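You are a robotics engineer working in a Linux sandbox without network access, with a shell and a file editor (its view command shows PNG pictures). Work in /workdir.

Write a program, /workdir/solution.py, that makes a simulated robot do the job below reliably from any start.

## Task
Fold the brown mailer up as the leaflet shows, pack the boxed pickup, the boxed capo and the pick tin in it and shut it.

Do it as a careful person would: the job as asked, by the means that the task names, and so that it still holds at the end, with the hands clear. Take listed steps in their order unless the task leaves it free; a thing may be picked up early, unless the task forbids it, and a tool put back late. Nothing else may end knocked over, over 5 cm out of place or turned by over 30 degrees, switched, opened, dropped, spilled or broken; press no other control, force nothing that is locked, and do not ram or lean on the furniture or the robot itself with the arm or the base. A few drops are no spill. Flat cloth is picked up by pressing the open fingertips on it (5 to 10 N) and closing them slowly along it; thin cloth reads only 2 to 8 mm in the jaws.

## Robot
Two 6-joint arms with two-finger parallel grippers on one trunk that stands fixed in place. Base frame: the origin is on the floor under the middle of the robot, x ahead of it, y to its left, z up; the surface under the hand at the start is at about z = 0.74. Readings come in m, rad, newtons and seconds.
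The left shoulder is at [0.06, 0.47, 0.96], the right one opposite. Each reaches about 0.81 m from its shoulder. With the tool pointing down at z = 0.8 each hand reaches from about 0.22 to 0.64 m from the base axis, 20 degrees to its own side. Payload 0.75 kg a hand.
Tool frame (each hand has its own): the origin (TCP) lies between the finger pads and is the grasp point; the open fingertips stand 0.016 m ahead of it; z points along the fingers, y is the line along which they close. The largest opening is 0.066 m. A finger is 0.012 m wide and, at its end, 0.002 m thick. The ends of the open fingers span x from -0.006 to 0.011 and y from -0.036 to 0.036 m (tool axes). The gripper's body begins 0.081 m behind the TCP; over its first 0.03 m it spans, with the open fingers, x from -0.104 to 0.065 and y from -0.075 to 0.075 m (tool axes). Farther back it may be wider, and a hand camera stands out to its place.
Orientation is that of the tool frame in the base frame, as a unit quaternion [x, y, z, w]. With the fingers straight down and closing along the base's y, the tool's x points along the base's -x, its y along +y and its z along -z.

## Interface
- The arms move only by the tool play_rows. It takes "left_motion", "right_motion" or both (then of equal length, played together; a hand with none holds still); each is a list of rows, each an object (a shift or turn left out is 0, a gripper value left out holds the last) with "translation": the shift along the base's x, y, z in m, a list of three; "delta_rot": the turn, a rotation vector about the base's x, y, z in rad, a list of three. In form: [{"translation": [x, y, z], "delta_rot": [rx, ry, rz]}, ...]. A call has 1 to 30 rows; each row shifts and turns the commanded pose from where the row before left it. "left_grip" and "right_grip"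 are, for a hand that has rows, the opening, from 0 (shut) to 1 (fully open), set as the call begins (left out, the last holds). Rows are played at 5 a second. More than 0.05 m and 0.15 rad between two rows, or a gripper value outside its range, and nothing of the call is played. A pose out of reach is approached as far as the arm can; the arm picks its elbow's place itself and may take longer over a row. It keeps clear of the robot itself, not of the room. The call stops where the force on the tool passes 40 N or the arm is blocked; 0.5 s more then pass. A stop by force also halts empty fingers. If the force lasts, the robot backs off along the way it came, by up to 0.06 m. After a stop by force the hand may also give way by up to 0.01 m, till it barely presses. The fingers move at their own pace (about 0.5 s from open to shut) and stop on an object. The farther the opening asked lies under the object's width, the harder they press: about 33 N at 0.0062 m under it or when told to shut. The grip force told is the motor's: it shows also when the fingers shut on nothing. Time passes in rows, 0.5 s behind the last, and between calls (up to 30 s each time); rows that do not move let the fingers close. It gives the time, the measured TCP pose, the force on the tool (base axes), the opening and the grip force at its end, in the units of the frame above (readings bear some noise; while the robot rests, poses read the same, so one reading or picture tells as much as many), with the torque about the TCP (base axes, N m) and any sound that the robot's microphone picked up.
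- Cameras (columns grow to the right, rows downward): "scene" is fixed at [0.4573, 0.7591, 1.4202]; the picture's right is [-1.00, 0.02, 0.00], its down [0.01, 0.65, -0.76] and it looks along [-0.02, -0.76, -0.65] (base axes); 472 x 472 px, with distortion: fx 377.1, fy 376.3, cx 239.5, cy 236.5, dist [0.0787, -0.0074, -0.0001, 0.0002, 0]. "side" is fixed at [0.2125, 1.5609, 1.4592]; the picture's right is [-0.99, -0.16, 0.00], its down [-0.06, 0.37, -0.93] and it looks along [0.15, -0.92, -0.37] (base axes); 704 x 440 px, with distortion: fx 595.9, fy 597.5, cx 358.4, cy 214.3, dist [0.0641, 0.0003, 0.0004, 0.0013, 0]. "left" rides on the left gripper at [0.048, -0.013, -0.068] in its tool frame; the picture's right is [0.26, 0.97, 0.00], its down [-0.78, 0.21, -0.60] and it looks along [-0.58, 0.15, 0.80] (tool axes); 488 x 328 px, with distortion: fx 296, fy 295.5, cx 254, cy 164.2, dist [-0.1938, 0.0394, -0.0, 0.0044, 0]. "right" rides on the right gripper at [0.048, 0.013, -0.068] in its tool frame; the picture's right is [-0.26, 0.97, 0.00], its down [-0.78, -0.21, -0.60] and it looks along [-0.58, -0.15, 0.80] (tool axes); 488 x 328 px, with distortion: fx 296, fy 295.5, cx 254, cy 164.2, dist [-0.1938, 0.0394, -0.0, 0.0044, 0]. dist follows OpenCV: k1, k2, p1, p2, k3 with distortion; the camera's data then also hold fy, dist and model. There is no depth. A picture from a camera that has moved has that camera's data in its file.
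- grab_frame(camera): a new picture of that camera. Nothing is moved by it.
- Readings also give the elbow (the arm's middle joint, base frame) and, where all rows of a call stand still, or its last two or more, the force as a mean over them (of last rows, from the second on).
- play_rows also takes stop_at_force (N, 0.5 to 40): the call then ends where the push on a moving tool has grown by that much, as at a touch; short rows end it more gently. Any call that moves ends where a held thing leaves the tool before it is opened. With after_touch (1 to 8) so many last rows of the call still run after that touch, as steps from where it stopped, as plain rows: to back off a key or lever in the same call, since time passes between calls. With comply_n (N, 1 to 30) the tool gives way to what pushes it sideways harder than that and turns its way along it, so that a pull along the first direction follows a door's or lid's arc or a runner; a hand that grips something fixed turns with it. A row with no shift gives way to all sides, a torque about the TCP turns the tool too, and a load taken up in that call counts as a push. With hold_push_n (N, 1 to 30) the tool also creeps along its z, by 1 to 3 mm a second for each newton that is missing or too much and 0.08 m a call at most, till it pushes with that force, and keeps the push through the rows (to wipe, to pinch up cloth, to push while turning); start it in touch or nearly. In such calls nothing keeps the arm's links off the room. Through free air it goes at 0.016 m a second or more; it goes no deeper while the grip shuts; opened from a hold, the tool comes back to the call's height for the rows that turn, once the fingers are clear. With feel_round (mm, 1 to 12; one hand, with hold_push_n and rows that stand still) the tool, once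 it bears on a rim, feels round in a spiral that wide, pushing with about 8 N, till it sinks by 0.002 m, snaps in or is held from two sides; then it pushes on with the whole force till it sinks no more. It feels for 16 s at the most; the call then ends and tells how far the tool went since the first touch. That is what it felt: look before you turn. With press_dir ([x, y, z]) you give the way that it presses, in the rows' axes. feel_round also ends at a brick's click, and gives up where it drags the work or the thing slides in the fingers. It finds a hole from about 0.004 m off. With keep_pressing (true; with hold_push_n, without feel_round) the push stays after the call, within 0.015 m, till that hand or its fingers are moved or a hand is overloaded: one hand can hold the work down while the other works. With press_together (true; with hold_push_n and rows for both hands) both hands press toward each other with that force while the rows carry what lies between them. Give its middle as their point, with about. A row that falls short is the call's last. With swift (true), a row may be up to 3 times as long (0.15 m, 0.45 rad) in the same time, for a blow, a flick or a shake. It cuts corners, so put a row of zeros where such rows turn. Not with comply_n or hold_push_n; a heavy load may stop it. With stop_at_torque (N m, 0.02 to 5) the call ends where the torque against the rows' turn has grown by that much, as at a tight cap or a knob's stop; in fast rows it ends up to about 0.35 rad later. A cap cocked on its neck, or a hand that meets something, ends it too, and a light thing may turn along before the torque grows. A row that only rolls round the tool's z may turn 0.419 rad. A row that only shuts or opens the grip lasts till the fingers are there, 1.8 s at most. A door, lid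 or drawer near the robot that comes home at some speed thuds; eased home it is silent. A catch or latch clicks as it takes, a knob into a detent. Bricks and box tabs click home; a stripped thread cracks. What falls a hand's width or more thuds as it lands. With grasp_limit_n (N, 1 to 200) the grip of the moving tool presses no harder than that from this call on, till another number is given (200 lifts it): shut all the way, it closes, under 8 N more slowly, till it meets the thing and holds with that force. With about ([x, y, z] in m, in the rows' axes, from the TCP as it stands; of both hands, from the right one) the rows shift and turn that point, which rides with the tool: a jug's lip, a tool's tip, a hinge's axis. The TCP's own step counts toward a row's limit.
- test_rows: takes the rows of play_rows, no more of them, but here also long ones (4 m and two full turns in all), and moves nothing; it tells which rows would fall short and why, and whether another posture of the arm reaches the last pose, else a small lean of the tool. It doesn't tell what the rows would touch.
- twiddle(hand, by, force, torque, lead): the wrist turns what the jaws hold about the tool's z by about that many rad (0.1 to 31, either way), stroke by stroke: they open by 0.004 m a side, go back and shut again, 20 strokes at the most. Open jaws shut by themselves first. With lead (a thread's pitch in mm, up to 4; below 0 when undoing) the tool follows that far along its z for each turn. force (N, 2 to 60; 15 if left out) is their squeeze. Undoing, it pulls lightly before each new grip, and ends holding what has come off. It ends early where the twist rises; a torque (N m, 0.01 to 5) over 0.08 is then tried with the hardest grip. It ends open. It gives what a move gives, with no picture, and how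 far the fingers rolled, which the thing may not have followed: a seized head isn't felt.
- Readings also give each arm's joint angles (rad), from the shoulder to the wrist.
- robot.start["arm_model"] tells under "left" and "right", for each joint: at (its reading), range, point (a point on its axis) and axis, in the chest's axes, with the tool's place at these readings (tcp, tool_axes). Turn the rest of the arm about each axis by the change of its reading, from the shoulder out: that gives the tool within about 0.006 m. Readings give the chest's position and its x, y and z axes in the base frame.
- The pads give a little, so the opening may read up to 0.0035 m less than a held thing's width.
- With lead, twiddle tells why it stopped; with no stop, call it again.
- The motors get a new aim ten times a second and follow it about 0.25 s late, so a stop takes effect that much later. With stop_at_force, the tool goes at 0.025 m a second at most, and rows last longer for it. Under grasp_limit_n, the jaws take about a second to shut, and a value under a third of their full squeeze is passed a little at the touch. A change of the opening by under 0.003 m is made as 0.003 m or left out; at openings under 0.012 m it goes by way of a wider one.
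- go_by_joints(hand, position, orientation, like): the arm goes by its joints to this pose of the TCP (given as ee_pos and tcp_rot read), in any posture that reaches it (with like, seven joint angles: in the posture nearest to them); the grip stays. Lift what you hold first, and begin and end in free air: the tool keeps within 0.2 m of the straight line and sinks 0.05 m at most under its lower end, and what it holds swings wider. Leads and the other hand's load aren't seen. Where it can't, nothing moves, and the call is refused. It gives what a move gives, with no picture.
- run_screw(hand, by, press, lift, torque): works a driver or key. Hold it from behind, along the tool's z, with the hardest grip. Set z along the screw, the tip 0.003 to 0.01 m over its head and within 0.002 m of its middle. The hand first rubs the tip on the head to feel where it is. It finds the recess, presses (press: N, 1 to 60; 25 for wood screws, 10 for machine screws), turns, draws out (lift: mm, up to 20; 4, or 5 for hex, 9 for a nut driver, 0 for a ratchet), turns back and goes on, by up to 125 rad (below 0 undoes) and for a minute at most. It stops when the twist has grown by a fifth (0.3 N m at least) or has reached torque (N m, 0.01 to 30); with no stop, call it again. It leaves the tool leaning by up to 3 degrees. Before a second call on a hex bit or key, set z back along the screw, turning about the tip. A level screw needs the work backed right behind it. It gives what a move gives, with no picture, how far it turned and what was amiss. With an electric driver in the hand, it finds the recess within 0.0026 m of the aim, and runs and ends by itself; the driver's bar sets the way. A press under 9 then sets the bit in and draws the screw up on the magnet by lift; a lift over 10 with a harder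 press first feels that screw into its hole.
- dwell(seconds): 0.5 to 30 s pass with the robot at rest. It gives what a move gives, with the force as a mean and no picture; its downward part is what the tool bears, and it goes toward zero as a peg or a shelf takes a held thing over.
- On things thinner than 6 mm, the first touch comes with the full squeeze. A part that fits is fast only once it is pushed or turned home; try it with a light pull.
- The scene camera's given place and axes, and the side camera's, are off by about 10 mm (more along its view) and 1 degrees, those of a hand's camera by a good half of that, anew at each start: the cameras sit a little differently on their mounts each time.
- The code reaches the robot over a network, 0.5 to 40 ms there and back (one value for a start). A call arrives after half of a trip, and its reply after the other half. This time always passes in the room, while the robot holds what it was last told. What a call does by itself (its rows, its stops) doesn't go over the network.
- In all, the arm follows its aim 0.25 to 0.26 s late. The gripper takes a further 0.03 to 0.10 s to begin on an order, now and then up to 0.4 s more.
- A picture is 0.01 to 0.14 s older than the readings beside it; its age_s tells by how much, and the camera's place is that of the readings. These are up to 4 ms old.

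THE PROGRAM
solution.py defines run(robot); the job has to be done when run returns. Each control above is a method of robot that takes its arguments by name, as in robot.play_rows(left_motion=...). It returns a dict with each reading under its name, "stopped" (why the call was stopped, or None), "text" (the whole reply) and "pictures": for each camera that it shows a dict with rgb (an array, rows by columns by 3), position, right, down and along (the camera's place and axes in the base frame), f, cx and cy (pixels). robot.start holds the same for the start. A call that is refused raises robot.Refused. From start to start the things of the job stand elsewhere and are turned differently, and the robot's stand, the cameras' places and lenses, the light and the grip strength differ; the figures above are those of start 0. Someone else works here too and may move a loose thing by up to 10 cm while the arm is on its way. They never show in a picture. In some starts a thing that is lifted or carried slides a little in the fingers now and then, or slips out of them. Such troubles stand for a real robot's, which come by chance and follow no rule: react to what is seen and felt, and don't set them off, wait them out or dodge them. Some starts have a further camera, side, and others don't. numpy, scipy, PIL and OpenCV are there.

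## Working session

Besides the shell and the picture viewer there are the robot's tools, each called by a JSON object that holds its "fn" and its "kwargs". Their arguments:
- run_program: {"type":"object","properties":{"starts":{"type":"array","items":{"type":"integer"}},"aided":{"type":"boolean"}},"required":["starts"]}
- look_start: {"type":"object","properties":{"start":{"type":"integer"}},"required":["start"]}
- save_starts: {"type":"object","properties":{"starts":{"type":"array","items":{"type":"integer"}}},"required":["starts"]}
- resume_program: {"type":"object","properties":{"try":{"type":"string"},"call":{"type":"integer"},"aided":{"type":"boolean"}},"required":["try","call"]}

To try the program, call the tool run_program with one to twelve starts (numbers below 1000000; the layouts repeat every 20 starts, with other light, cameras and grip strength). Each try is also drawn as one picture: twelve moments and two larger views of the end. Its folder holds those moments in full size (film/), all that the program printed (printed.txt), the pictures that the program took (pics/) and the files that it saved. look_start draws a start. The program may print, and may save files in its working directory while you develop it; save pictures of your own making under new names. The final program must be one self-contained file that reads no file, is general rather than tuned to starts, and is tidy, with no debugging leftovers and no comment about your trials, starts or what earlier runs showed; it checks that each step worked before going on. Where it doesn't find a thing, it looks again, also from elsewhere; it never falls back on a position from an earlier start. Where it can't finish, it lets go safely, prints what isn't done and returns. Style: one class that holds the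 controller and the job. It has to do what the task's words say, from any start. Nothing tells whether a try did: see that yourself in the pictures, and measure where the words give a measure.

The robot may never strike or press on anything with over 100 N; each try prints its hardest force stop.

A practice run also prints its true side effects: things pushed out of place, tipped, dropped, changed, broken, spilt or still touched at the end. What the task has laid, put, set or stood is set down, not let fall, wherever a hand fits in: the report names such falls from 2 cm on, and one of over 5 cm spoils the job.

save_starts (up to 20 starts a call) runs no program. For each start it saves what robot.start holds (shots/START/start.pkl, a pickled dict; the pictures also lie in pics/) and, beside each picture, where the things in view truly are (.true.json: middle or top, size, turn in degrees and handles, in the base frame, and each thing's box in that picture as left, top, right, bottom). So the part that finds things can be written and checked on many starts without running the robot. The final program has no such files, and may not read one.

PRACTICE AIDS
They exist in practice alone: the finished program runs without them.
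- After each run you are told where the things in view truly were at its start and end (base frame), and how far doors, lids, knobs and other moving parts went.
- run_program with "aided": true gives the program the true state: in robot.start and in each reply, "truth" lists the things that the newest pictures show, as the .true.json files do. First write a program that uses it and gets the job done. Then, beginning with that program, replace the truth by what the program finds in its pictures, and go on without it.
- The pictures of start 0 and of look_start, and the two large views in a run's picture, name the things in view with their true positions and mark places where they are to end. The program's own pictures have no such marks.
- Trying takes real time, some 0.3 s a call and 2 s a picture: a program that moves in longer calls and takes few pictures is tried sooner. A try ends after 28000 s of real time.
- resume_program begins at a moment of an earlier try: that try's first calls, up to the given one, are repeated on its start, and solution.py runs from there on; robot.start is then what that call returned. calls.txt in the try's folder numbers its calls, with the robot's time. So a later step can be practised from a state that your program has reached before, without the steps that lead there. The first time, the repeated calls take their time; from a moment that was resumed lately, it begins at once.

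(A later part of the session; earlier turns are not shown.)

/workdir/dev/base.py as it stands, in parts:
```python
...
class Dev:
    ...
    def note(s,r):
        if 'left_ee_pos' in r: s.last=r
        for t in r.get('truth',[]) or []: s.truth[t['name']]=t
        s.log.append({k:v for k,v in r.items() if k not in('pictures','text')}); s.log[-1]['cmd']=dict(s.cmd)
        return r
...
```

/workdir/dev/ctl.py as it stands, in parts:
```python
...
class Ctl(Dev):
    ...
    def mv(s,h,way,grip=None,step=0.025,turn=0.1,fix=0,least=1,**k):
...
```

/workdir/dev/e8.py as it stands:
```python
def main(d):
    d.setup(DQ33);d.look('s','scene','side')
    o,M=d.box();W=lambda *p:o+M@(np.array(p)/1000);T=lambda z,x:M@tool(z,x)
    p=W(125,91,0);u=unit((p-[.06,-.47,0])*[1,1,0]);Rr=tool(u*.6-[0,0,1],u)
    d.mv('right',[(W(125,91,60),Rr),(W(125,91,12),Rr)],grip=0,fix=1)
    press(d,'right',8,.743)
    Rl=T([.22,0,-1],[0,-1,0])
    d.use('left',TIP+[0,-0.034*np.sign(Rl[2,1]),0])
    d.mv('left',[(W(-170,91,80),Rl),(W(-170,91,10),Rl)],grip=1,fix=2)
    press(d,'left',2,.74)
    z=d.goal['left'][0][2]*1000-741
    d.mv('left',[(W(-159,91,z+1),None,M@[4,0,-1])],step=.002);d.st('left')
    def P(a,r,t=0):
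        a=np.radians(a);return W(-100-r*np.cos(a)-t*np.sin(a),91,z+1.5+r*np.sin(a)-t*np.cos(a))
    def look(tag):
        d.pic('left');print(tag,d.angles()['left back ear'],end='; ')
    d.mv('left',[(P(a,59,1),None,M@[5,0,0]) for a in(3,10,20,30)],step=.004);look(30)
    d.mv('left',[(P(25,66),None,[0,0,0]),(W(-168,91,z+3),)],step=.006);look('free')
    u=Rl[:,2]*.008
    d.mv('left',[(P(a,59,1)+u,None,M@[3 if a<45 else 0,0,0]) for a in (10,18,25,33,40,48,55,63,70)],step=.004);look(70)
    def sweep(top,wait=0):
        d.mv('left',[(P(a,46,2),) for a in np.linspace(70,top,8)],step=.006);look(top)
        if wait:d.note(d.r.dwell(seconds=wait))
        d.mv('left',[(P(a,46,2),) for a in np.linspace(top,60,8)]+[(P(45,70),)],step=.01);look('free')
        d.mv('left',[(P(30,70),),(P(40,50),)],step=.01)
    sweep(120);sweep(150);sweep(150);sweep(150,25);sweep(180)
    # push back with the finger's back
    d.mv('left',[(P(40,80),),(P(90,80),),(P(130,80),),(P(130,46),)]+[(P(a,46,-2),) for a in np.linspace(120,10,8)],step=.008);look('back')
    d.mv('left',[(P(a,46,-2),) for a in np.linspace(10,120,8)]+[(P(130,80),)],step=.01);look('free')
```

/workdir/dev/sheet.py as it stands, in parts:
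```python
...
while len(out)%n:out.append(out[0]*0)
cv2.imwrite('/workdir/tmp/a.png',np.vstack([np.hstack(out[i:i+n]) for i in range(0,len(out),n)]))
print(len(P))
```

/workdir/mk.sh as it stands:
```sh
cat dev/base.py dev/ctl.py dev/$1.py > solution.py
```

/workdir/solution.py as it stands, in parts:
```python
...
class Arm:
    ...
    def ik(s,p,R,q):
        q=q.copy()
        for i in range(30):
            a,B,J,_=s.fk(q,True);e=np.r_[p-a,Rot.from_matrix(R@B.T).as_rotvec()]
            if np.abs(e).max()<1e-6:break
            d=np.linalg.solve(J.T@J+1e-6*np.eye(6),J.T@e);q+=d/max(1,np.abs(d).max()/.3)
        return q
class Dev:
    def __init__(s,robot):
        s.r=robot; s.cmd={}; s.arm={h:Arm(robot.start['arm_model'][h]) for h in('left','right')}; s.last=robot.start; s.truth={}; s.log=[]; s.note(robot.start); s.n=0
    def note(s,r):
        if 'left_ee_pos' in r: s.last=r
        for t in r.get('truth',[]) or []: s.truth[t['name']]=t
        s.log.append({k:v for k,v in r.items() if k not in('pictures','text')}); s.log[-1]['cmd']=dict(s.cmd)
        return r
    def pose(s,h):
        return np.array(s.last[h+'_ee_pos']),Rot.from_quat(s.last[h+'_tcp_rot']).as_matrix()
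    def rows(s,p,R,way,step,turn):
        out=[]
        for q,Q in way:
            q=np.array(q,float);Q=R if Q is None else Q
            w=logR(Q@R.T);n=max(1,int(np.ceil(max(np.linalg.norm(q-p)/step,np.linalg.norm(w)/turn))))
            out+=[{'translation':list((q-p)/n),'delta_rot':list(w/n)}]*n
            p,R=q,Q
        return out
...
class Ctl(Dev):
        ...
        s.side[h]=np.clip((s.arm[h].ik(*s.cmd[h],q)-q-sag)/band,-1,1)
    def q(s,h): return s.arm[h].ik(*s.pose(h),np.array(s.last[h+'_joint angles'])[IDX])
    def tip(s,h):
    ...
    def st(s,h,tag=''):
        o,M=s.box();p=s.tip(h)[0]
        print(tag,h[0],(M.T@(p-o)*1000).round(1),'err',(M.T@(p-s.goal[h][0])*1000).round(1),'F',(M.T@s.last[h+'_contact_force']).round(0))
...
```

{"fn": "run_program", "kwargs": {"starts": [0,6,14], "aided": true}}

```text
start 0: the program crashed; ended at 3 s after 4 calls; force stops 0; side effects: none; picture: runs/017_start0/film.png
truly, at the start (base frame, m): brown mailer middle [0.358, 0.155, 0.741], turned -122.0 degrees; boxed pickup middle [0.353, -0.239, 0.76], turned -81.0 degrees; brown mailer inside top [0.361, 0.153, 0.743], turned -122.0 degrees; boxed capo middle [0.505, -0.215, 0.758], turned -81.0 degrees; pick tin middle [0.429, -0.227, 0.757], turned -81.0 degrees; brown mailer right outer wall middle [0.284, 0.038, 0.741], turned to 0.0 degrees (shut 90.0, open 0.0); brown mailer right back ear middle [0.369, -0.004, 0.741], turned to 0.0 degrees (shut 90.0, open 0.0); brown mailer right wall top middle [0.264, 0.006, 0.741], turned to 0.0 degrees (shut 90.0, open 0.0); brown mailer back wall middle [0.439, 0.103, 0.741], turned to -0.0 degrees (shut 90.0, open 0.0); brown mailer right front ear middle [0.209, 0.098, 0.741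], turned to -0.0 degrees (shut 90.0, open 0.0); brown mailer right inner wall middle [0.244, -0.025, 0.741], turned to 0.0 degrees (shut 90.0, open 0.0); brown mailer front wall middle [0.277, 0.206, 0.741], turned to 0.0 degrees (shut 90.0, open 0.0); red goods board middle [0.427, -0.228, 0.744], turned -81.0 degrees; brown mailer right lid wing middle [0.456, -0.047, 0.741], turned to 0.0 degrees (shut 90.0, open 0.0); brown mailer lid middle [0.519, 0.053, 0.741], turned to -0.0 degrees (shut 90.0, open 0.0); brown mailer left back ear middle [0.506, 0.212, 0.741], turned to 0.0 degrees (shut 90.0, open 0.0)
truly, at the end (base frame, m): brown mailer middle [0.358, 0.155, 0.741], turned -122.0 degrees; boxed pickup middle [0.353, -0.239, 0.76], turned -81.0 degrees; brown mailer inside top [0.361, 0.153, 0.743], turned -122.0 degrees; boxed capo middle [0.505, -0.215, 0.758], turned -81.0 degrees; pick tin middle [0.429, -0.227, 0.757], turned -81.0 degrees; brown mailer left front ear middle [0.346, 0.313, 0.741], turned to -0.0 degrees (shut 90.0, open 0.0); brown mailer front wall middle [0.277, 0.206, 0.741], turned to 0.0 degrees (shut 90.0, open 0.0); brown mailer left outer wall middle [0.431, 0.271, 0.741], turned to 0.0 degrees (shut 90.0, open 0.0); red goods board middle [0.427, -0.228, 0.744], turned -81.0 degrees; brown mailer left wall top middle [0.452, 0.303, 0.741], turned to 0.0 degrees (shut 90.0, open 0.0); brown mailer left inner wall middle [0.472, 0.335, 0.741], turned to 0.0 degrees (shut 90.0, open 0.0); brown mailer left back ear middle [0.506, 0.212, 0.741], turned to 0.0 degrees (shut 90.0, open 0.0); brown mailer back wall middle [0.439, 0.103, 0.741], turned to -0.0 degrees (shut 90.0, open 0.0); brown mailer right front ear middle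 [0.209, 0.098, 0.741], turned to -0.0 degrees (shut 90.0, open 0.0); brown mailer right outer wall middle [0.284, 0.038, 0.741], turned to 0.0 degrees (shut 90.0, open 0.0); brown mailer right lid wing middle [0.456, -0.047, 0.741], turned to 0.0 degrees (shut 90.0, open 0.0)
truly, parts that move: brown mailer right outer wall turns from 90 (shut) to 0 (open) degrees: 0 at the start, 0 to 0 on the way, 0 at the end; brown mailer right back ear turns from 90 (shut) to 0 (open) degrees: 0 at the start, 0 to 0 on the way, 0 at the end; brown mailer right wall top turns from 90 (shut) to 0 (open) degrees: 0 at the start, 0 to 0 on the way, 0 at the end; brown mailer back wall turns from 90 (shut) to 0 (open) degrees: -0 at the start, -0 to -0 on the way, -0 at the end; brown mailer right front ear turns from 90 (shut) to 0 (open) degrees: -0 at the start, -0 to -0 on the way, -0 at the end; brown mailer right inner wall turns from 90 (shut) to 0 (open) degrees: 0 at the start, 0 to 0 on the way, 0 at the end; brown mailer front wall turns from 90 (shut) to 0 (open) degrees: 0 at the start, 0 to 0 on the way, 0 at the end; brown mailer right lid wing turns from 90 (shut) to 0 (open) degrees: 0 at the start, 0 to 0 on the way, 0 at the end
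s [0.358, 0.155, 0.741] -122.0 0 
Traceback (most recent call last):
  File "solution.py", line 161, in run
    try: main(D)
         ~~~~^^^
  File "solution.py", line 167, in main
    d.mv('right',[(W(125,91,60),Rr),(W(125,91,12),Rr)],grip=0,fix=1)
    ~~~~^^^^^^^^^^^^^^^^^^^^^^^^^^^^^^^^^^^^^^^^^^^^^^^^^^^^^^^^^^^^
  File "solution.py", line 118, in mv
    r=s.play(h,s.plan(h,way,step,turn,least),grip,**k)
               ~~~~~~^^^^^^^^^^^^^^^^^^^^^^^
  File "solution.py", line 109, in plan
    if np.linalg.norm(A.fk(qn)[0]-t)>1e-3 or (qn<A.rng[:,0]).any() or (qn>A.rng[:,1]).any():raise Exception(f'UNREACH {h} {t} {qn}')
                                                                                            ^^^^^^^^^^^^^^^^^^^^^^^^^^^^^^^^^^^^^^^^
Exception: UNREACH right [ 0.3632 -0.0079  0.8124] [0.9899 0.5986 1.6612 0.0004 0.3405 3.1404]

start 6: the program crashed; ended at 3 s after 4 calls; force stops 0; side effects: none; picture: runs/017_start6/film.png
truly, at the start (base frame, m): brown mailer middle [0.294, 0.084, 0.741], turned -115.0 degrees; boxed pickup middle [0.313, -0.288, 0.76], turned -73.0 degrees; brown mailer inside top [0.298, 0.082, 0.743], turned -115.0 degrees; boxed capo middle [0.461, -0.244, 0.758], turned -73.0 degrees; pick tin middle [0.387, -0.266, 0.757], turned -73.0 degrees; red goods board middle [0.385, -0.267, 0.744], turned -73.0 degrees; brown mailer back wall middle [0.381, 0.043, 0.741], turned to -0.0 degrees (shut 90.0, open 0.0); orange jack plug middle [0.552, -0.246, 0.756], turned -179.0 degrees; orange patch cord middle [0.569, -0.364, 0.752]; brown mailer left back ear middle [0.434, 0.159, 0.741], turned to 0.0 degrees (shut 90.0, open 0.0); brown mailer lid middle [0.466, 0.003, 0.741], turned to -0.0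 degrees (shut 90.0, open 0.0); orange jack plug middle [0.586, -0.246, 0.756], turned -180.0 degrees; brown mailer left outer wall middle [0.353, 0.209, 0.741], turned to 0.0 degrees (shut 90.0, open 0.0); brown mailer right back ear middle [0.326, -0.072, 0.741], turned to 0.0 degrees (shut 90.0, open 0.0); brown mailer front wall middle [0.207, 0.124, 0.741], turned to 0.0 degrees (shut 90.0, open 0.0); brown mailer right outer wall middle [0.235, -0.041, 0.741], turned to 0.0 degrees (shut 90.0, open 0.0)
truly, at the end (base frame, m): brown mailer middle [0.294, 0.084, 0.741], turned -115.0 degrees; boxed pickup middle [0.313, -0.288, 0.76], turned -73.0 degrees; brown mailer inside top [0.298, 0.082, 0.743], turned -115.0 degrees; boxed capo middle [0.461, -0.244, 0.758], turned -73.0 degrees; pick tin middle [0.387, -0.266, 0.757], turned -73.0 degrees; brown mailer left inner wall middle [0.384, 0.277, 0.741], turned to 0.0 degrees (shut 90.0, open 0.0); red goods board middle [0.385, -0.267, 0.744], turned -73.0 degrees; brown mailer left wall top middle [0.369, 0.243, 0.741], turned to 0.0 degrees (shut 90.0, open 0.0); brown mailer left front ear middle [0.262, 0.239, 0.741], turned to -0.0 degrees (shut 90.0, open 0.0); brown mailer left outer wall middle [0.353, 0.209, 0.741], turned to 0.0 degrees (shut 90.0, open 0.0); brown mailer left back ear middle [0.434, 0.159, 0.741], turned to 0.0 degrees (shut 90.0, open 0.0); brown mailer right lid wing middle [0.417, -0.104, 0.741], turned to 0.0 degrees (shut 90.0, open 0.0); brown mailer front wall middle [0.207, 0.124, 0.741], turned to 0.0 degrees (shut 90.0, open 0.0); orange jack plug middle [0.552, -0.246, 0.756], turned -179.0 degrees; brown mailer right inner wall middle [0.204, -0.109, 0.741], turned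 to 0.0 degrees (shut 90.0, open 0.0); brown mailer right back ear middle [0.326, -0.072, 0.741], turned to 0.0 degrees (shut 90.0, open 0.0)
truly, parts that move: brown mailer back wall turns from 90 (shut) to 0 (open) degrees: -0 at the start, -0 to -0 on the way, -0 at the end; brown mailer left back ear turns from 90 (shut) to 0 (open) degrees: 0 at the start, 0 to 0 on the way, 0 at the end; brown mailer lid turns from 90 (shut) to 0 (open) degrees: -0 at the start, -0 to -0 on the way, -0 at the end; brown mailer left outer wall turns from 90 (shut) to 0 (open) degrees: 0 at the start, 0 to 0 on the way, 0 at the end; brown mailer right back ear turns from 90 (shut) to 0 (open) degrees: 0 at the start, 0 to 0 on the way, 0 at the end; brown mailer front wall turns from 90 (shut) to 0 (open) degrees: 0 at the start, 0 to 0 on the way, 0 at the end; brown mailer right outer wall turns from 90 (shut) to 0 (open) degrees: 0 at the start, 0 to 0 on the way, 0 at the end; brown mailer left inner wall turns from 90 (shut) to 0 (open) degrees: 0 at the start, 0 to 0 on the way, 0 at the end
s [0.294, 0.084, 0.741] -115.0 0 
Traceback (most recent call last):
  File "solution.py", line 161, in run
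    try: main(D)
         ~~~~^^^
  File "solution.py", line 167, in main
    d.mv('right',[(W(125,91,60),Rr),(W(125,91,12),Rr)],grip=0,fix=1)
    ~~~~^^^^^^^^^^^^^^^^^^^^^^^^^^^^^^^^^^^^^^^^^^^^^^^^^^^^^^^^^^^^
  File "solution.py", line 118, in mv
    r=s.play(h,s.plan(h,way,step,turn,least),grip,**k)
               ~~~~~~^^^^^^^^^^^^^^^^^^^^^^^
  File "solution.py", line 109, in plan
    if np.linalg.norm(A.fk(qn)[0]-t)>1e-3 or (qn<A.rng[:,0]).any() or (qn>A.rng[:,1]).any():raise Exception(f'UNREACH {h} {t} {qn}')
                                                                                            ^^^^^^^^^^^^^^^^^^^^^^^^^^^^^^^^^^^^^^^^
Exception: UNREACH right [ 0.318  -0.0764  0.8124] [0.9903 0.4063 2.0301 0.0014 0.164  3.1392]

start 14: the program crashed; ended at 3 s after 4 calls; force stops 0; side effects: none; picture: runs/017_start14/film.png
truly, at the start (base frame, m): brown mailer middle [0.293, 0.119, 0.741], turned -103.0 degrees; boxed pickup middle [0.414, -0.248, 0.76], turned 113.0 degrees; brown mailer inside top [0.297, 0.118, 0.743], turned -103.0 degrees; boxed capo middle [0.273, -0.308, 0.758], turned 113.0 degrees; pick tin middle [0.344, -0.278, 0.757], turned 113.0 degrees; red goods board middle [0.345, -0.277, 0.744], turned 113.0 degrees; orange jack plug middle [0.552, -0.246, 0.756], turned -179.0 degrees; orange patch cord middle [0.569, -0.364, 0.752]; brown mailer right outer wall middle [0.262, -0.015, 0.741], turned to 0.0 degrees (shut 90.0, open 0.0); orange jack plug middle [0.586, -0.246, 0.756], turned -180.0 degrees; brown mailer right wall top middle [0.253, -0.052, 0.741], turned to 0.0 degrees (shut 90.0, open 0.0); brown mailer right back ear middle [0.356, -0.026, 0.741], turned to 0.0 degrees (shut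 90.0, open 0.0); brown mailer right front ear middle [0.172, 0.016, 0.741], turned to -0.0 degrees (shut 90.0, open 0.0); brown mailer back wall middle [0.386, 0.098, 0.741], turned to -0.0 degrees (shut 90.0, open 0.0); brown mailer front wall middle [0.199, 0.141, 0.741], turned to 0.0 degrees (shut 90.0, open 0.0); blue jack plug middle [0.626, -0.246, 0.756], turned -2.0 degrees
truly, at the end (base frame, m): brown mailer middle [0.293, 0.119, 0.741], turned -103.0 degrees; boxed pickup middle [0.414, -0.248, 0.76], turned 113.0 degrees; brown mailer inside top [0.297, 0.118, 0.743], turned -103.0 degrees; boxed capo middle [0.273, -0.308, 0.758], turned 113.0 degrees; pick tin middle [0.344, -0.278, 0.757], turned 113.0 degrees; red goods board middle [0.345, -0.277, 0.744], turned 113.0 degrees; brown mailer left wall top middle [0.332, 0.291, 0.741], turned to 0.0 degrees (shut 90.0, open 0.0); brown mailer left inner wall middle [0.34, 0.327, 0.741], turned to 0.0 degrees (shut 90.0, open 0.0); brown mailer left outer wall middle [0.324, 0.254, 0.741], turned to 0.0 degrees (shut 90.0, open 0.0); brown mailer left front ear middle [0.229, 0.265, 0.741], turned to -0.0 degrees (shut 90.0, open 0.0); brown mailer left back ear middle [0.413, 0.222, 0.741], turned to 0.0 degrees (shut 90.0, open 0.0); brown mailer front wall middle [0.199, 0.141, 0.741], turned to 0.0 degrees (shut 90.0, open 0.0); brown mailer back wall middle [0.386, 0.098, 0.741], turned to -0.0 degrees (shut 90.0, open 0.0); brown mailer left lid wing middle [0.505, 0.191, 0.741], turned to 0.0 degrees (shut 90.0, open 0.0); orange jack plug middle [0.552, -0.246, 0.756], turned -179.0 degrees; brown mailer right inner wall middle [0.245, -0.089, 0.741], turned to 0.0 degrees (shut 90.0, open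 0.0)
truly, parts that move: brown mailer right outer wall turns from 90 (shut) to 0 (open) degrees: 0 at the start, 0 to 0 on the way, 0 at the end; brown mailer right wall top turns from 90 (shut) to 0 (open) degrees: 0 at the start, 0 to 0 on the way, 0 at the end; brown mailer right back ear turns from 90 (shut) to 0 (open) degrees: 0 at the start, 0 to 0 on the way, 0 at the end; brown mailer right front ear turns from 90 (shut) to 0 (open) degrees: -0 at the start, -0 to -0 on the way, -0 at the end; brown mailer back wall turns from 90 (shut) to 0 (open) degrees: -0 at the start, -0 to -0 on the way, -0 at the end; brown mailer front wall turns from 90 (shut) to 0 (open) degrees: 0 at the start, 0 to 0 on the way, 0 at the end; brown mailer left wall top turns from 90 (shut) to 0 (open) degrees: 0 at the start, 0 to 0 on the way, 0 at the end; brown mailer left inner wall turns from 90 (shut) to 0 (open) degrees: 0 at the start, 0 to 0 on the way, 0 at the end
s [0.293, 0.119, 0.741] -103.0 0 
Traceback (most recent call last):
  File "solution.py", line 161, in run
    try: main(D)
         ~~~~^^^
  File "solution.py", line 167, in main
    d.mv('right',[(W(125,91,60),Rr),(W(125,91,12),Rr)],grip=0,fix=1)
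    ~~~~^^^^^^^^^^^^^^^^^^^^^^^^^^^^^^^^^^^^^^^^^^^^^^^^^^^^^^^^^^^^
  File "solution.py", line 118, in mv
    r=s.play(h,s.plan(h,way,step,turn,least),grip,**k)
               ~~~~~~^^^^^^^^^^^^^^^^^^^^^^^
  File "solution.py", line 109, in plan
    if np.linalg.norm(A.fk(qn)[0]-t)>1e-3 or (qn<A.rng[:,0]).any() or (qn>A.rng[:,1]).any():raise Exception(f'UNREACH {h} {t} {qn}')
                                                                                            ^^^^^^^^^^^^^^^^^^^^^^^^^^^^^^^^^^^^^^^^
Exception: UNREACH right [ 0.3479 -0.0319  0.8124] [0.9894 0.528  1.7972 0.0003 0.2752 3.1407]
```

```bash
cd /workdir && cat > dev/dry.py <<'EOF'
import sys,pickle,json,glob,numpy as np,runpy,os,io,contextlib
from scipy.spatial.transform import Rotation as Rot
class Fake:
    class Refused(Exception):pass
    def __init__(s,n,G):
        s.start=pickle.load(open(f'/workdir/shots/{n%20}/start.pkl','rb'));T={}
        for f in glob.glob(f'/workdir/shots/{n%20}/pics/*.true.json'):
            for t in json.load(open(f))['things']:T[t['name']]=t
        s.truth=list(T.values());s.start['truth']=s.truth;s.st={k:v for k,v in s.start.items() if k not in('pictures','arm_model')};s.st['stopped']=None
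        s.A={h:G['Arm'](s.start['arm_model'][h]) for h in('left','right')};s.n=0
    def set(s,h,p,R):
        IDX=[0,1,3,4,5,6];q=np.array(s.st[h+'_joint angles']);q[IDX]=s.A[h].ik(p,R,q[IDX])
        s.st[h+'_ee_pos']=list(p);s.st[h+'_tcp_rot']=list(Rot.from_matrix(R).as_quat());s.st[h+'_joint angles']=list(q)
    def play_rows(s,**k):
        for h in('left','right'):
            rows=k.get(h+'_motion') or [];assert len(rows)<=30
            for r in rows:
                assert np.linalg.norm(r['translation'])<=.05 and np.linalg.norm(r['delta_rot'])<=.15,r
                s.set(h,np.array(s.st[h+'_ee_pos'])+r['translation'],Rot.from_rotvec(r['delta_rot']).as_matrix()@Rot.from_quat(s.st[h+'_tcp_rot']).as_matrix())
        s.n+=1;return dict(s.st)
    def go_by_joints(s,hand,position,orientation,**k):
        s.set(hand,np.array(position),Rot.from_quat(orientation).as_matrix());return dict(s.st)
    def grab_frame(s,camera):return {'pictures':{camera:s.start['pictures'][camera]},'truth':s.truth}
    def dwell(s,seconds):return dict(s.st)
os.chdir('/workdir/tmp')
for n in sys.argv[1:]:
    G=runpy.run_path('/workdir/solution.py');F=Fake(int(n),G)
    try:
        with contextlib.redirect_stdout(io.StringIO()):G['run'](F)
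        print(n,'ok',F.n)
    except Exception as e:
        import traceback;tb=traceback.extract_tb(e.__traceback__);print(n,repr(e),[(t.lineno,t.line[:80]) for t in tb if t.name=='main'])
EOF
sed -i 's/Rr=tool(u\*.6-\[0,0,1\],u)/Rr=tool(u*.6-[0,0,1],-u)/' dev/e8.py; sed -i "s/print(tag,d.angles()\['left back ear'\]/print(tag,d.angles().get('left back ear')/" dev/e8.py; sh mk.sh e8; python3 dev/dry.py 0 6 14
```

```text
0 ok 37
6 ok 37
14 ok 37
```

{"fn": "run_program", "kwargs": {"starts": [0,6,14], "aided": true}}

```text
start 0: the program ran to its end; ended at 115 s after 51 calls; force stops 0; side effects: order box right back ear is still touched; picture: runs/018_start0/film.png
truly, at the start (base frame, m): brown mailer middle [0.358, 0.155, 0.741], turned -122.0 degrees; boxed pickup middle [0.353, -0.239, 0.76], turned -81.0 degrees; brown mailer inside top [0.361, 0.153, 0.743], turned -122.0 degrees; boxed capo middle [0.505, -0.215, 0.758], turned -81.0 degrees; pick tin middle [0.429, -0.227, 0.757], turned -81.0 degrees; brown mailer right outer wall middle [0.284, 0.038, 0.741], turned to 0.0 degrees (shut 90.0, open 0.0); brown mailer right back ear middle [0.369, -0.004, 0.741], turned to 0.0 degrees (shut 90.0, open 0.0); brown mailer right wall top middle [0.264, 0.006, 0.741], turned to 0.0 degrees (shut 90.0, open 0.0); brown mailer back wall middle [0.439, 0.103, 0.741], turned to -0.0 degrees (shut 90.0, open 0.0); brown mailer right front ear middle [0.209, 0.098, 0.741], turned to -0.0 degrees (shut 90.0, open 0.0); brown mailer right inner wall middle [0.244, -0.025, 0.741], turned to 0.0 degrees (shut 90.0, open 0.0); brown mailer front wall middle [0.277, 0.206, 0.741], turned to 0.0 degrees (shut 90.0, open 0.0); red goods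 board middle [0.427, -0.228, 0.744], turned -81.0 degrees; brown mailer right lid wing middle [0.456, -0.047, 0.741], turned to 0.0 degrees (shut 90.0, open 0.0); brown mailer lid middle [0.519, 0.053, 0.741], turned to -0.0 degrees (shut 90.0, open 0.0); brown mailer left back ear middle [0.506, 0.212, 0.741], turned to 0.0 degrees (shut 90.0, open 0.0)
truly, at the end (base frame, m): brown mailer middle [0.356, 0.152, 0.742], turned -123.0 degrees; boxed pickup middle [0.353, -0.239, 0.76], turned -81.0 degrees; brown mailer inside top [0.36, 0.15, 0.743], turned -123.0 degrees; boxed capo middle [0.505, -0.215, 0.758], turned -81.0 degrees; pick tin middle [0.429, -0.227, 0.757], turned -81.0 degrees; brown mailer right back ear middle [0.367, -0.007, 0.741], turned to -0.0 degrees (shut 90.0, open 0.0); brown mailer back wall middle [0.437, 0.1, 0.741], turned to -0.0 degrees (shut 90.0, open 0.0); brown mailer right lid wing middle [0.454, -0.05, 0.742], turned to 1.4 degrees (shut 90.0, open 0.0); brown mailer right outer wall middle [0.282, 0.036, 0.742], turned to 0.6 degrees (shut 90.0, open 0.0); brown mailer right wall top middle [0.262, 0.004, 0.742], turned to -0.0 degrees (shut 90.0, open 0.0); brown mailer left back ear middle [0.501, 0.203, 0.76], turned to 40.8 degrees (shut 90.0, open 0.0); brown mailer lid middle [0.517, 0.049, 0.742], turned to 0.0 degrees (shut 90.0, open 0.0); brown mailer right inner wall middle [0.242, -0.028, 0.743], turned to -0.0 degrees (shut 90.0, open 0.0); brown mailer left lid wing middle [0.581, 0.148, 0.742], turned to 0.0 degrees (shut 90.0, open 0.0); brown mailer left outer wall middle [0.431, 0.268, 0.742], turned to -0.0 degrees (shut 90.0, open 0.0); brown mailer right front ear middle [0.208, 0.095, 0.742], turned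 to 1.3 degrees (shut 90.0, open 0.0)
truly, parts that move: brown mailer right outer wall turns from 90 (shut) to 0 (open) degrees: 0 at the start, 0 to 1.5 on the way, 0.6 at the end; brown mailer right back ear turns from 90 (shut) to 0 (open) degrees: 0 at the start, 0 to 1.5 on the way, -0 at the end; brown mailer right wall top turns from 90 (shut) to 0 (open) degrees: 0 at the start, 0 to 0 on the way, -0 at the end; brown mailer back wall turns from 90 (shut) to 0 (open) degrees: -0 at the start, -0.1 to -0 on the way, -0 at the end; brown mailer right front ear turns from 90 (shut) to 0 (open) degrees: -0 at the start, -0 to 1.3 on the way, 1.3 at the end; brown mailer right inner wall turns from 90 (shut) to 0 (open) degrees: 0 at the start, 0 to 0 on the way, -0 at the end; brown mailer front wall turns from 90 (shut) to 0 (open) degrees: 0 at the start, 0 to 0 on the way, 0 at the end; brown mailer right lid wing turns from 90 (shut) to 0 (open) degrees: 0 at the start, 0 to 1.4 on the way, 1.4 at the end
s [0.358, 0.155, 0.741] -122.0 0 
 l [-163.8   90.    -0.2] err [-2.1 -1.6  0.2] F [-10.  12.  -4.]
30 34.4; free 12.0; 70 67.5; 120 123.2; free 62.3; 150 155.8; free 80.2; 150 154.2; free 84.1; 150 155.2; free 94.8; 180 172.0; free 99.3; back 9.7; free 40.8;

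start 6: the program ran to its end; ended at 116 s after 54 calls; force stops 0; side effects: order box right back ear is still touched; picture: runs/018_start6/film.png
truly, at the start (base frame, m): brown mailer middle [0.294, 0.084, 0.741], turned -115.0 degrees; boxed pickup middle [0.313, -0.288, 0.76], turned -73.0 degrees; brown mailer inside top [0.298, 0.082, 0.743], turned -115.0 degrees; boxed capo middle [0.461, -0.244, 0.758], turned -73.0 degrees; pick tin middle [0.387, -0.266, 0.757], turned -73.0 degrees; red goods board middle [0.385, -0.267, 0.744], turned -73.0 degrees; brown mailer back wall middle [0.381, 0.043, 0.741], turned to -0.0 degrees (shut 90.0, open 0.0); orange jack plug middle [0.552, -0.246, 0.756], turned -179.0 degrees; orange patch cord middle [0.569, -0.364, 0.752]; brown mailer left back ear middle [0.434, 0.159, 0.741], turned to 0.0 degrees (shut 90.0, open 0.0); brown mailer lid middle [0.466, 0.003, 0.741], turned to -0.0 degrees (shut 90.0, open 0.0); orange jack plug middle [0.586, -0.246, 0.756], turned -180.0 degrees; brown mailer left outer wall middle [0.353, 0.209, 0.741], turned to 0.0 degrees (shut 90.0, open 0.0); brown mailer right back ear middle [0.326, -0.072, 0.741], turned to 0.0 degrees (shut 90.0, open 0.0); brown mailer front wall middle [0.207, 0.124, 0.741], turned to 0.0 degrees (shut 90.0, open 0.0); brown mailer right outer wall middle [0.235, -0.041, 0.741], turned to 0.0 degrees (shut 90.0, open 0.0)
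truly, at the end (base frame, m): brown mailer middle [0.295, 0.081, 0.742], turned -116.0 degrees; boxed pickup middle [0.313, -0.288, 0.76], turned -73.0 degrees; brown mailer inside top [0.298, 0.079, 0.743], turned -116.0 degrees; boxed capo middle [0.461, -0.244, 0.758], turned -73.0 degrees; pick tin middle [0.387, -0.266, 0.757], turned -73.0 degrees; brown mailer right back ear middle [0.324, -0.075, 0.741], turned to -0.0 degrees (shut 90.0, open 0.0); brown mailer back wall middle [0.381, 0.039, 0.741], turned to -0.0 degrees (shut 90.0, open 0.0); brown mailer right lid wing middle [0.415, -0.108, 0.742], turned to 1.4 degrees (shut 90.0, open 0.0); brown mailer right outer wall middle [0.234, -0.043, 0.742], turned to 0.7 degrees (shut 90.0, open 0.0); brown mailer right wall top middle [0.218, -0.077, 0.742], turned to -0.0 degrees (shut 90.0, open 0.0); brown mailer left back ear middle [0.432, 0.149, 0.759], turned to 40.4 degrees (shut 90.0, open 0.0); brown mailer right inner wall middle [0.202, -0.111, 0.743], turned to -0.0 degrees (shut 90.0, open 0.0); brown mailer lid middle [0.466, -0.002, 0.741], turned to 0.0 degrees (shut 90.0, open 0.0); brown mailer left lid wing middle [0.518, 0.104, 0.742], turned to 0.0 degrees (shut 90.0, open 0.0); brown mailer left outer wall middle [0.355, 0.205, 0.742], turned to -0.0 degrees (shut 90.0, open 0.0); brown mailer right front ear middle [0.154, 0.007, 0.742], turned to 1.3 degrees (shut 90.0, open 0.0)
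truly, parts that move: brown mailer back wall turns from 90 (shut) to 0 (open) degrees: -0 at the start, -0.1 to -0 on the way, -0 at the end; brown mailer left back ear turns from 90 (shut) to 0 (open) degrees: 0 at the start, 0 to 172 on the way, 40.4 at the end; brown mailer lid turns from 90 (shut) to 0 (open) degrees: -0 at the start, -0 to -0 on the way, 0 at the end; brown mailer left outer wall turns from 90 (shut) to 0 (open) degrees: 0 at the start, 0 to 0 on the way, -0 at the end; brown mailer right back ear turns from 90 (shut) to 0 (open) degrees: 0 at the start, 0 to 1.2 on the way, -0 at the end; brown mailer front wall turns from 90 (shut) to 0 (open) degrees: 0 at the start, 0 to 0 on the way, 0 at the end; brown mailer right outer wall turns from 90 (shut) to 0 (open) degrees: 0 at the start, 0 to 1.3 on the way, 0.7 at the end; brown mailer left inner wall turns from 90 (shut) to 0 (open) degrees: 0 at the start, 0 to 0 on the way, -0 at the end
s [0.294, 0.084, 0.741] -115.0 0 
 l [-159.5   89.7    0.1] err [ 1.7 -1.4  0.2] F [ -7. -13.   7.]
30 31.3; free 9.9; 70 63.8; 120 116.4; free 58.3; 150 147.6; free 75.9; 150 150.3; free 80.8; 150 149.6; free 90.7; 180 172.0; free 97.3; back 9.4; free 40.4;

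start 14: the program ran to its end; ended at 117 s after 55 calls; force stops 0; side effects: order box right back ear is still touched; picture: runs/018_start14/film.png
truly, at the start (base frame, m): brown mailer middle [0.293, 0.119, 0.741], turned -103.0 degrees; boxed pickup middle [0.414, -0.248, 0.76], turned 113.0 degrees; brown mailer inside top [0.297, 0.118, 0.743], turned -103.0 degrees; boxed capo middle [0.273, -0.308, 0.758], turned 113.0 degrees; pick tin middle [0.344, -0.278, 0.757], turned 113.0 degrees; red goods board middle [0.345, -0.277, 0.744], turned 113.0 degrees; orange jack plug middle [0.552, -0.246, 0.756], turned -179.0 degrees; orange patch cord middle [0.569, -0.364, 0.752]; brown mailer right outer wall middle [0.262, -0.015, 0.741], turned to 0.0 degrees (shut 90.0, open 0.0); orange jack plug middle [0.586, -0.246, 0.756], turned -180.0 degrees; brown mailer right wall top middle [0.253, -0.052, 0.741], turned to 0.0 degrees (shut 90.0, open 0.0); brown mailer right back ear middle [0.356, -0.026, 0.741], turned to 0.0 degrees (shut 90.0, open 0.0); brown mailer right front ear middle [0.172, 0.016, 0.741], turned to -0.0 degrees (shut 90.0, open 0.0); brown mailer back wall middle [0.386, 0.098, 0.741], turned to -0.0 degrees (shut 90.0, open 0.0); brown mailer front wall middle [0.199, 0.141, 0.741], turned to 0.0 degrees (shut 90.0, open 0.0); blue jack plug middle [0.626, -0.246, 0.756], turned -2.0 degrees
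truly, at the end (base frame, m): brown mailer middle [0.294, 0.117, 0.742], turned -104.0 degrees; boxed pickup middle [0.414, -0.248, 0.76], turned 113.0 degrees; brown mailer inside top [0.298, 0.116, 0.743], turned -104.0 degrees; boxed capo middle [0.273, -0.308, 0.758], turned 113.0 degrees; pick tin middle [0.344, -0.278, 0.757], turned 113.0 degrees; brown mailer right back ear middle [0.355, -0.03, 0.741], turned to -0.0 degrees (shut 90.0, open 0.0); brown mailer back wall middle [0.387, 0.093, 0.741], turned to -0.0 degrees (shut 90.0, open 0.0); brown mailer right lid wing middle [0.451, -0.044, 0.742], turned to 1.3 degrees (shut 90.0, open 0.0); brown mailer right outer wall middle [0.261, -0.017, 0.742], turned to 0.6 degrees (shut 90.0, open 0.0); brown mailer right wall top middle [0.252, -0.054, 0.742], turned to -0.0 degrees (shut 90.0, open 0.0); brown mailer left back ear middle [0.415, 0.211, 0.76], turned to 41.3 degrees (shut 90.0, open 0.0); brown mailer right inner wall middle [0.243, -0.09, 0.743], turned to -0.0 degrees (shut 90.0, open 0.0); brown mailer lid middle [0.479, 0.071, 0.741], turned to 0.0 degrees (shut 90.0, open 0.0); brown mailer left lid wing middle [0.508, 0.185, 0.742], turned to 0.0 degrees (shut 90.0, open 0.0); brown mailer left outer wall middle [0.328, 0.251, 0.742], turned to -0.0 degrees (shut 90.0, open 0.0); brown mailer right front ear middle [0.171, 0.016, 0.742], turned to 1.3 degrees (shut 90.0, open 0.0)
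truly, parts that move: brown mailer right outer wall turns from 90 (shut) to 0 (open) degrees: 0 at the start, 0 to 1.9 on the way, 0.6 at the end; brown mailer right wall top turns from 90 (shut) to 0 (open) degrees: 0 at the start, 0 to 0 on the way, -0 at the end; brown mailer right back ear turns from 90 (shut) to 0 (open) degrees: 0 at the start, 0 to 1.8 on the way, -0 at the end; brown mailer right front ear turns from 90 (shut) to 0 (open) degrees: -0 at the start, -0 to 1.3 on the way, 1.3 at the end; brown mailer back wall turns from 90 (shut) to 0 (open) degrees: -0 at the start, -0.1 to -0 on the way, -0 at the end; brown mailer front wall turns from 90 (shut) to 0 (open) degrees: 0 at the start, 0 to 0 on the way, 0 at the end; brown mailer left wall top turns from 90 (shut) to 0 (open) degrees: 0 at the start, 0 to 0 on the way, -0 at the end; brown mailer left inner wall turns from 90 (shut) to 0 (open) degrees: 0 at the start, 0 to 0 on the way, -0 at the end
s [0.293, 0.119, 0.741] -103.0 0 
 l [-160.7   88.6   -2.1] err [ 0.5 -3.  -0.2] F [ -9. -10.   8.]
30 32.2; free 10.4; 70 65.2; 120 120.1; free 60.1; 150 150.7; free 78.1; 150 149.8; free 81.6; 150 151.9; free 92.0; 180 172.0; free 97.6; back 10.2; free 41.3;
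```

```bash
cd /workdir && python3 - <<'EOF'
s=open('dev/e8.py').read()
s=s.replace("if wait:d.note(d.r.dwell(seconds=wait))","for k in range(wait//10):d.note(d.r.dwell(seconds=10))")
s=s.replace("np.linspace(top,60,8)]+[(P(45,70),)]","np.linspace(top,35,8)]")
s=s.replace("        d.mv('left',[(P(30,70),),(P(40,50),)],step=.01)\n","")
s=s.replace("np.linspace(70,top,8)","np.linspace(45,top,8)")
s=s[:s.index("    sweep(120)")]+"""    import time
    for w in (0,10,20,40,80,160):t=time.time();sweep(92,w);print(w,time.time()-t)
    for w in (0,10,20,40):sweep(130,w);print(w)
    for k in range(6):d.note(d.r.dwell(seconds=30))
    look('later')
"""
open('dev/e9.py','w').write(s)
EOF
sh mk.sh e9; python3 dev/dry.py 6
```

```text
6 ok 39
```

{"fn": "run_program", "kwargs": {"starts": [6], "aided": true}}

```text
start 6: the program ran to its end; ended at 667 s after 105 calls; force stops 0; side effects: order box right back ear is still touched; picture: runs/019_start6/film.png
truly, at the start (base frame, m): brown mailer middle [0.294, 0.084, 0.741], turned -115.0 degrees; boxed pickup middle [0.313, -0.288, 0.76], turned -73.0 degrees; brown mailer inside top [0.298, 0.082, 0.743], turned -115.0 degrees; boxed capo middle [0.461, -0.244, 0.758], turned -73.0 degrees; pick tin middle [0.387, -0.266, 0.757], turned -73.0 degrees; red goods board middle [0.385, -0.267, 0.744], turned -73.0 degrees; brown mailer back wall middle [0.381, 0.043, 0.741], turned to -0.0 degrees (shut 90.0, open 0.0); orange jack plug middle [0.552, -0.246, 0.756], turned -179.0 degrees; orange patch cord middle [0.569, -0.364, 0.752]; brown mailer left back ear middle [0.434, 0.159, 0.741], turned to 0.0 degrees (shut 90.0, open 0.0); brown mailer lid middle [0.466, 0.003, 0.741], turned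 to -0.0 degrees (shut 90.0, open 0.0); orange jack plug middle [0.586, -0.246, 0.756], turned -180.0 degrees; brown mailer left outer wall middle [0.353, 0.209, 0.741], turned to 0.0 degrees (shut 90.0, open 0.0); brown mailer right back ear middle [0.326, -0.072, 0.741], turned to 0.0 degrees (shut 90.0, open 0.0); brown mailer front wall middle [0.207, 0.124, 0.741], turned to 0.0 degrees (shut 90.0, open 0.0); brown mailer right outer wall middle [0.235, -0.041, 0.741], turned to 0.0 degrees (shut 90.0, open 0.0)
truly, at the end (base frame, m): brown mailer middle [0.294, 0.08, 0.742], turned -116.0 degrees; boxed pickup middle [0.313, -0.288, 0.76], turned -73.0 degrees; brown mailer inside top [0.297, 0.078, 0.743], turned -116.0 degrees; boxed capo middle [0.461, -0.244, 0.758], turned -73.0 degrees; pick tin middle [0.387, -0.266, 0.757], turned -73.0 degrees; brown mailer left back ear middle [0.425, 0.136, 0.768], turned to 75.8 degrees (shut 90.0, open 0.0); brown mailer right back ear middle [0.324, -0.076, 0.741], turned to -0.0 degrees (shut 90.0, open 0.0); brown mailer right lid wing middle [0.415, -0.108, 0.742], turned to 1.0 degrees (shut 90.0, open 0.0); brown mailer right outer wall middle [0.234, -0.044, 0.742], turned to 0.5 degrees (shut 90.0, open 0.0); brown mailer left outer wall middle [0.353, 0.205, 0.742], turned to -0.0 degrees (shut 90.0, open 0.0); brown mailer right wall top middle [0.218, -0.078, 0.742], turned to -0.0 degrees (shut 90.0, open 0.0); brown mailer left lid wing middle [0.517, 0.104, 0.742], turned to -0.0 degrees (shut 90.0, open 0.0); brown mailer left wall top middle [0.369, 0.239, 0.742], turned to 0.0 degrees (shut 90.0, open 0.0); brown mailer back wall middle [0.38, 0.039, 0.741], turned to -0.0 degrees (shut 90.0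, open 0.0); brown mailer right inner wall middle [0.202, -0.112, 0.742], turned to -0.0 degrees (shut 90.0, open 0.0); brown mailer left inner wall middle [0.386, 0.273, 0.742], turned to 0.0 degrees (shut 90.0, open 0.0)
truly, parts that move: brown mailer back wall turns from 90 (shut) to 0 (open) degrees: -0 at the start, -0 to -0 on the way, -0 at the end; brown mailer left back ear turns from 90 (shut) to 0 (open) degrees: 0 at the start, 0 to 128 on the way, 75.8 at the end; brown mailer lid turns from 90 (shut) to 0 (open) degrees: -0 at the start, -0 to -0 on the way, 0 at the end; brown mailer left outer wall turns from 90 (shut) to 0 (open) degrees: 0 at the start, 0 to 0 on the way, -0 at the end; brown mailer right back ear turns from 90 (shut) to 0 (open) degrees: 0 at the start, 0 to 0 on the way, -0 at the end; brown mailer front wall turns from 90 (shut) to 0 (open) degrees: 0 at the start, 0 to 0 on the way, 0 at the end; brown mailer right outer wall turns from 90 (shut) to 0 (open) degrees: 0 at the start, 0 to 0.7 on the way, 0.5 at the end; brown mailer left inner wall turns from 90 (shut) to 0 (open) degrees: 0 at the start, 0 to 0 on the way, 0 at the end
s [0.294, 0.084, 0.741] -115.0 0 
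 l [-159.7   89.9    0.2] err [ 2.5 -0.7  0.3] F [-5. -2.  4.]
30 32.6; free 10.6; 70 62.9; 92 82.4; free 39.8; 0 9.18762755393982
92 81.9; free 47.8; 10 25.165142059326172
92 82.9; free 49.2; 20 38.940950870513916
92 83.0; free 49.2; 40 84.86092734336853
92 83.3; free 49.2; 80 165.09267592430115
92 83.1; free 49.2; 160 332.97096014022827
130 123.0; free 62.2; 0
130 122.4; free 72.9; 10
130 122.7; free 74.0; 20
130 124.9; free 75.9; 40
later 75.8;
```

```bash
cd /workdir && ls -la --time-style=full-iso runs | tail -14 && nproc && cat runs/019*/calls.txt | head -5; ls runs/019*
```

```text
drwxr-xr-x  4 agent agent 4096 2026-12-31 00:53:30.285656258 +0000 010_start33
drwxr-xr-x  4 agent agent 4096 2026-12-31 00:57:42.121666880 +0000 011_start33
drwxr-xr-x  4 agent agent 4096 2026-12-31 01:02:11.561678245 +0000 012_start33
drwxr-xr-x  4 agent agent 4096 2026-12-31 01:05:34.729686814 +0000 013_start33
drwxr-xr-x  4 agent agent 4096 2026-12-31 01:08:56.661695331 +0000 014_start33
drwxr-xr-x  4 agent agent 4096 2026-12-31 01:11:55.829702888 +0000 015_start33
drwxr-xr-x  4 agent agent 4096 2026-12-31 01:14:37.665709714 +0000 016_start33
drwxr-xr-x  4 agent agent 4096 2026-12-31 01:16:55.737715538 +0000 017_start0
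drwxr-xr-x  4 agent agent 4096 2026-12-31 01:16:55.709715536 +0000 017_start14
drwxr-xr-x  4 agent agent 4096 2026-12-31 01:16:55.613715532 +0000 017_start6
drwxr-xr-x  4 agent agent 4096 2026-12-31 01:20:14.805723934 +0000 018_start0
drwxr-xr-x  4 agent agent 4096 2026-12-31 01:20:26.233724416 +0000 018_start14
drwxr-xr-x  4 agent agent 4096 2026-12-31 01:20:21.589724220 +0000 018_start6
drwxr-xr-x  4 agent agent 4096 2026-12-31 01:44:05.333784271 +0000 019_start6
2
1 1.9 s go_by_joints
2 3.1 s go_by_joints
3 3.1 s grab_frame
4 3.1 s grab_frame
5 6.5 s play_rows
calls.txt
film
film.png
log.pkl
pics
printed.txt
solution.py
```

```bash
cd /workdir && python3 -c "
import numpy as np;np.set_printoptions(linewidth=200,suppress=True);print(np.load('tmp/half.npy').round(1).tolist())
import pickle;d=pickle.load(open('shots/13/start.pkl','rb'));print(d['arm_model']['left']['range'])"
```

```text
[[0.0, 0.3], [0.1, 0.3], [0.1, 0.3], [0.1, 0.3], [0.1, 0.3], [0.1, 0.2], [0.1, 0.2], [0.1, 0.2], [0.2, 0.2], [0.2, 0.2], [0.1, 0.2], [0.1, 0.2], [0.1, 0.1], [0.1, 0.1], [0.1, 0.1], [0.1, 0.1], [0.1, 0.1], [0.2, 0.1], [0.2, 0.1], [0.2, 0.1], [0.2, 0.1], [0.2, 0.1], [0.2, 0.1], [0.2, 0.0], [0.2, 0.0], [0.2, 0.0], [0.2, 0.0], [0.2, -0.0], [0.2, -0.0], [0.2, -0.0], [0.2, -0.0], [0.2, -0.1], [0.2, -0.1], [0.2, -0.1], [0.2, -0.1], [0.2, -0.1], [0.2, -0.1], [0.1, -0.1], [0.1, -0.1], [0.1, -0.1], [0.0, -0.1]]
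[[-3.05433, 3.05433], [-1.81514, 1.22173], [0.0, 0.0], [0.03491, 3.10669], [-3.05433, 3.05433], [-1.8326, 2.19911], [-3.05433, 3.05433]]
```

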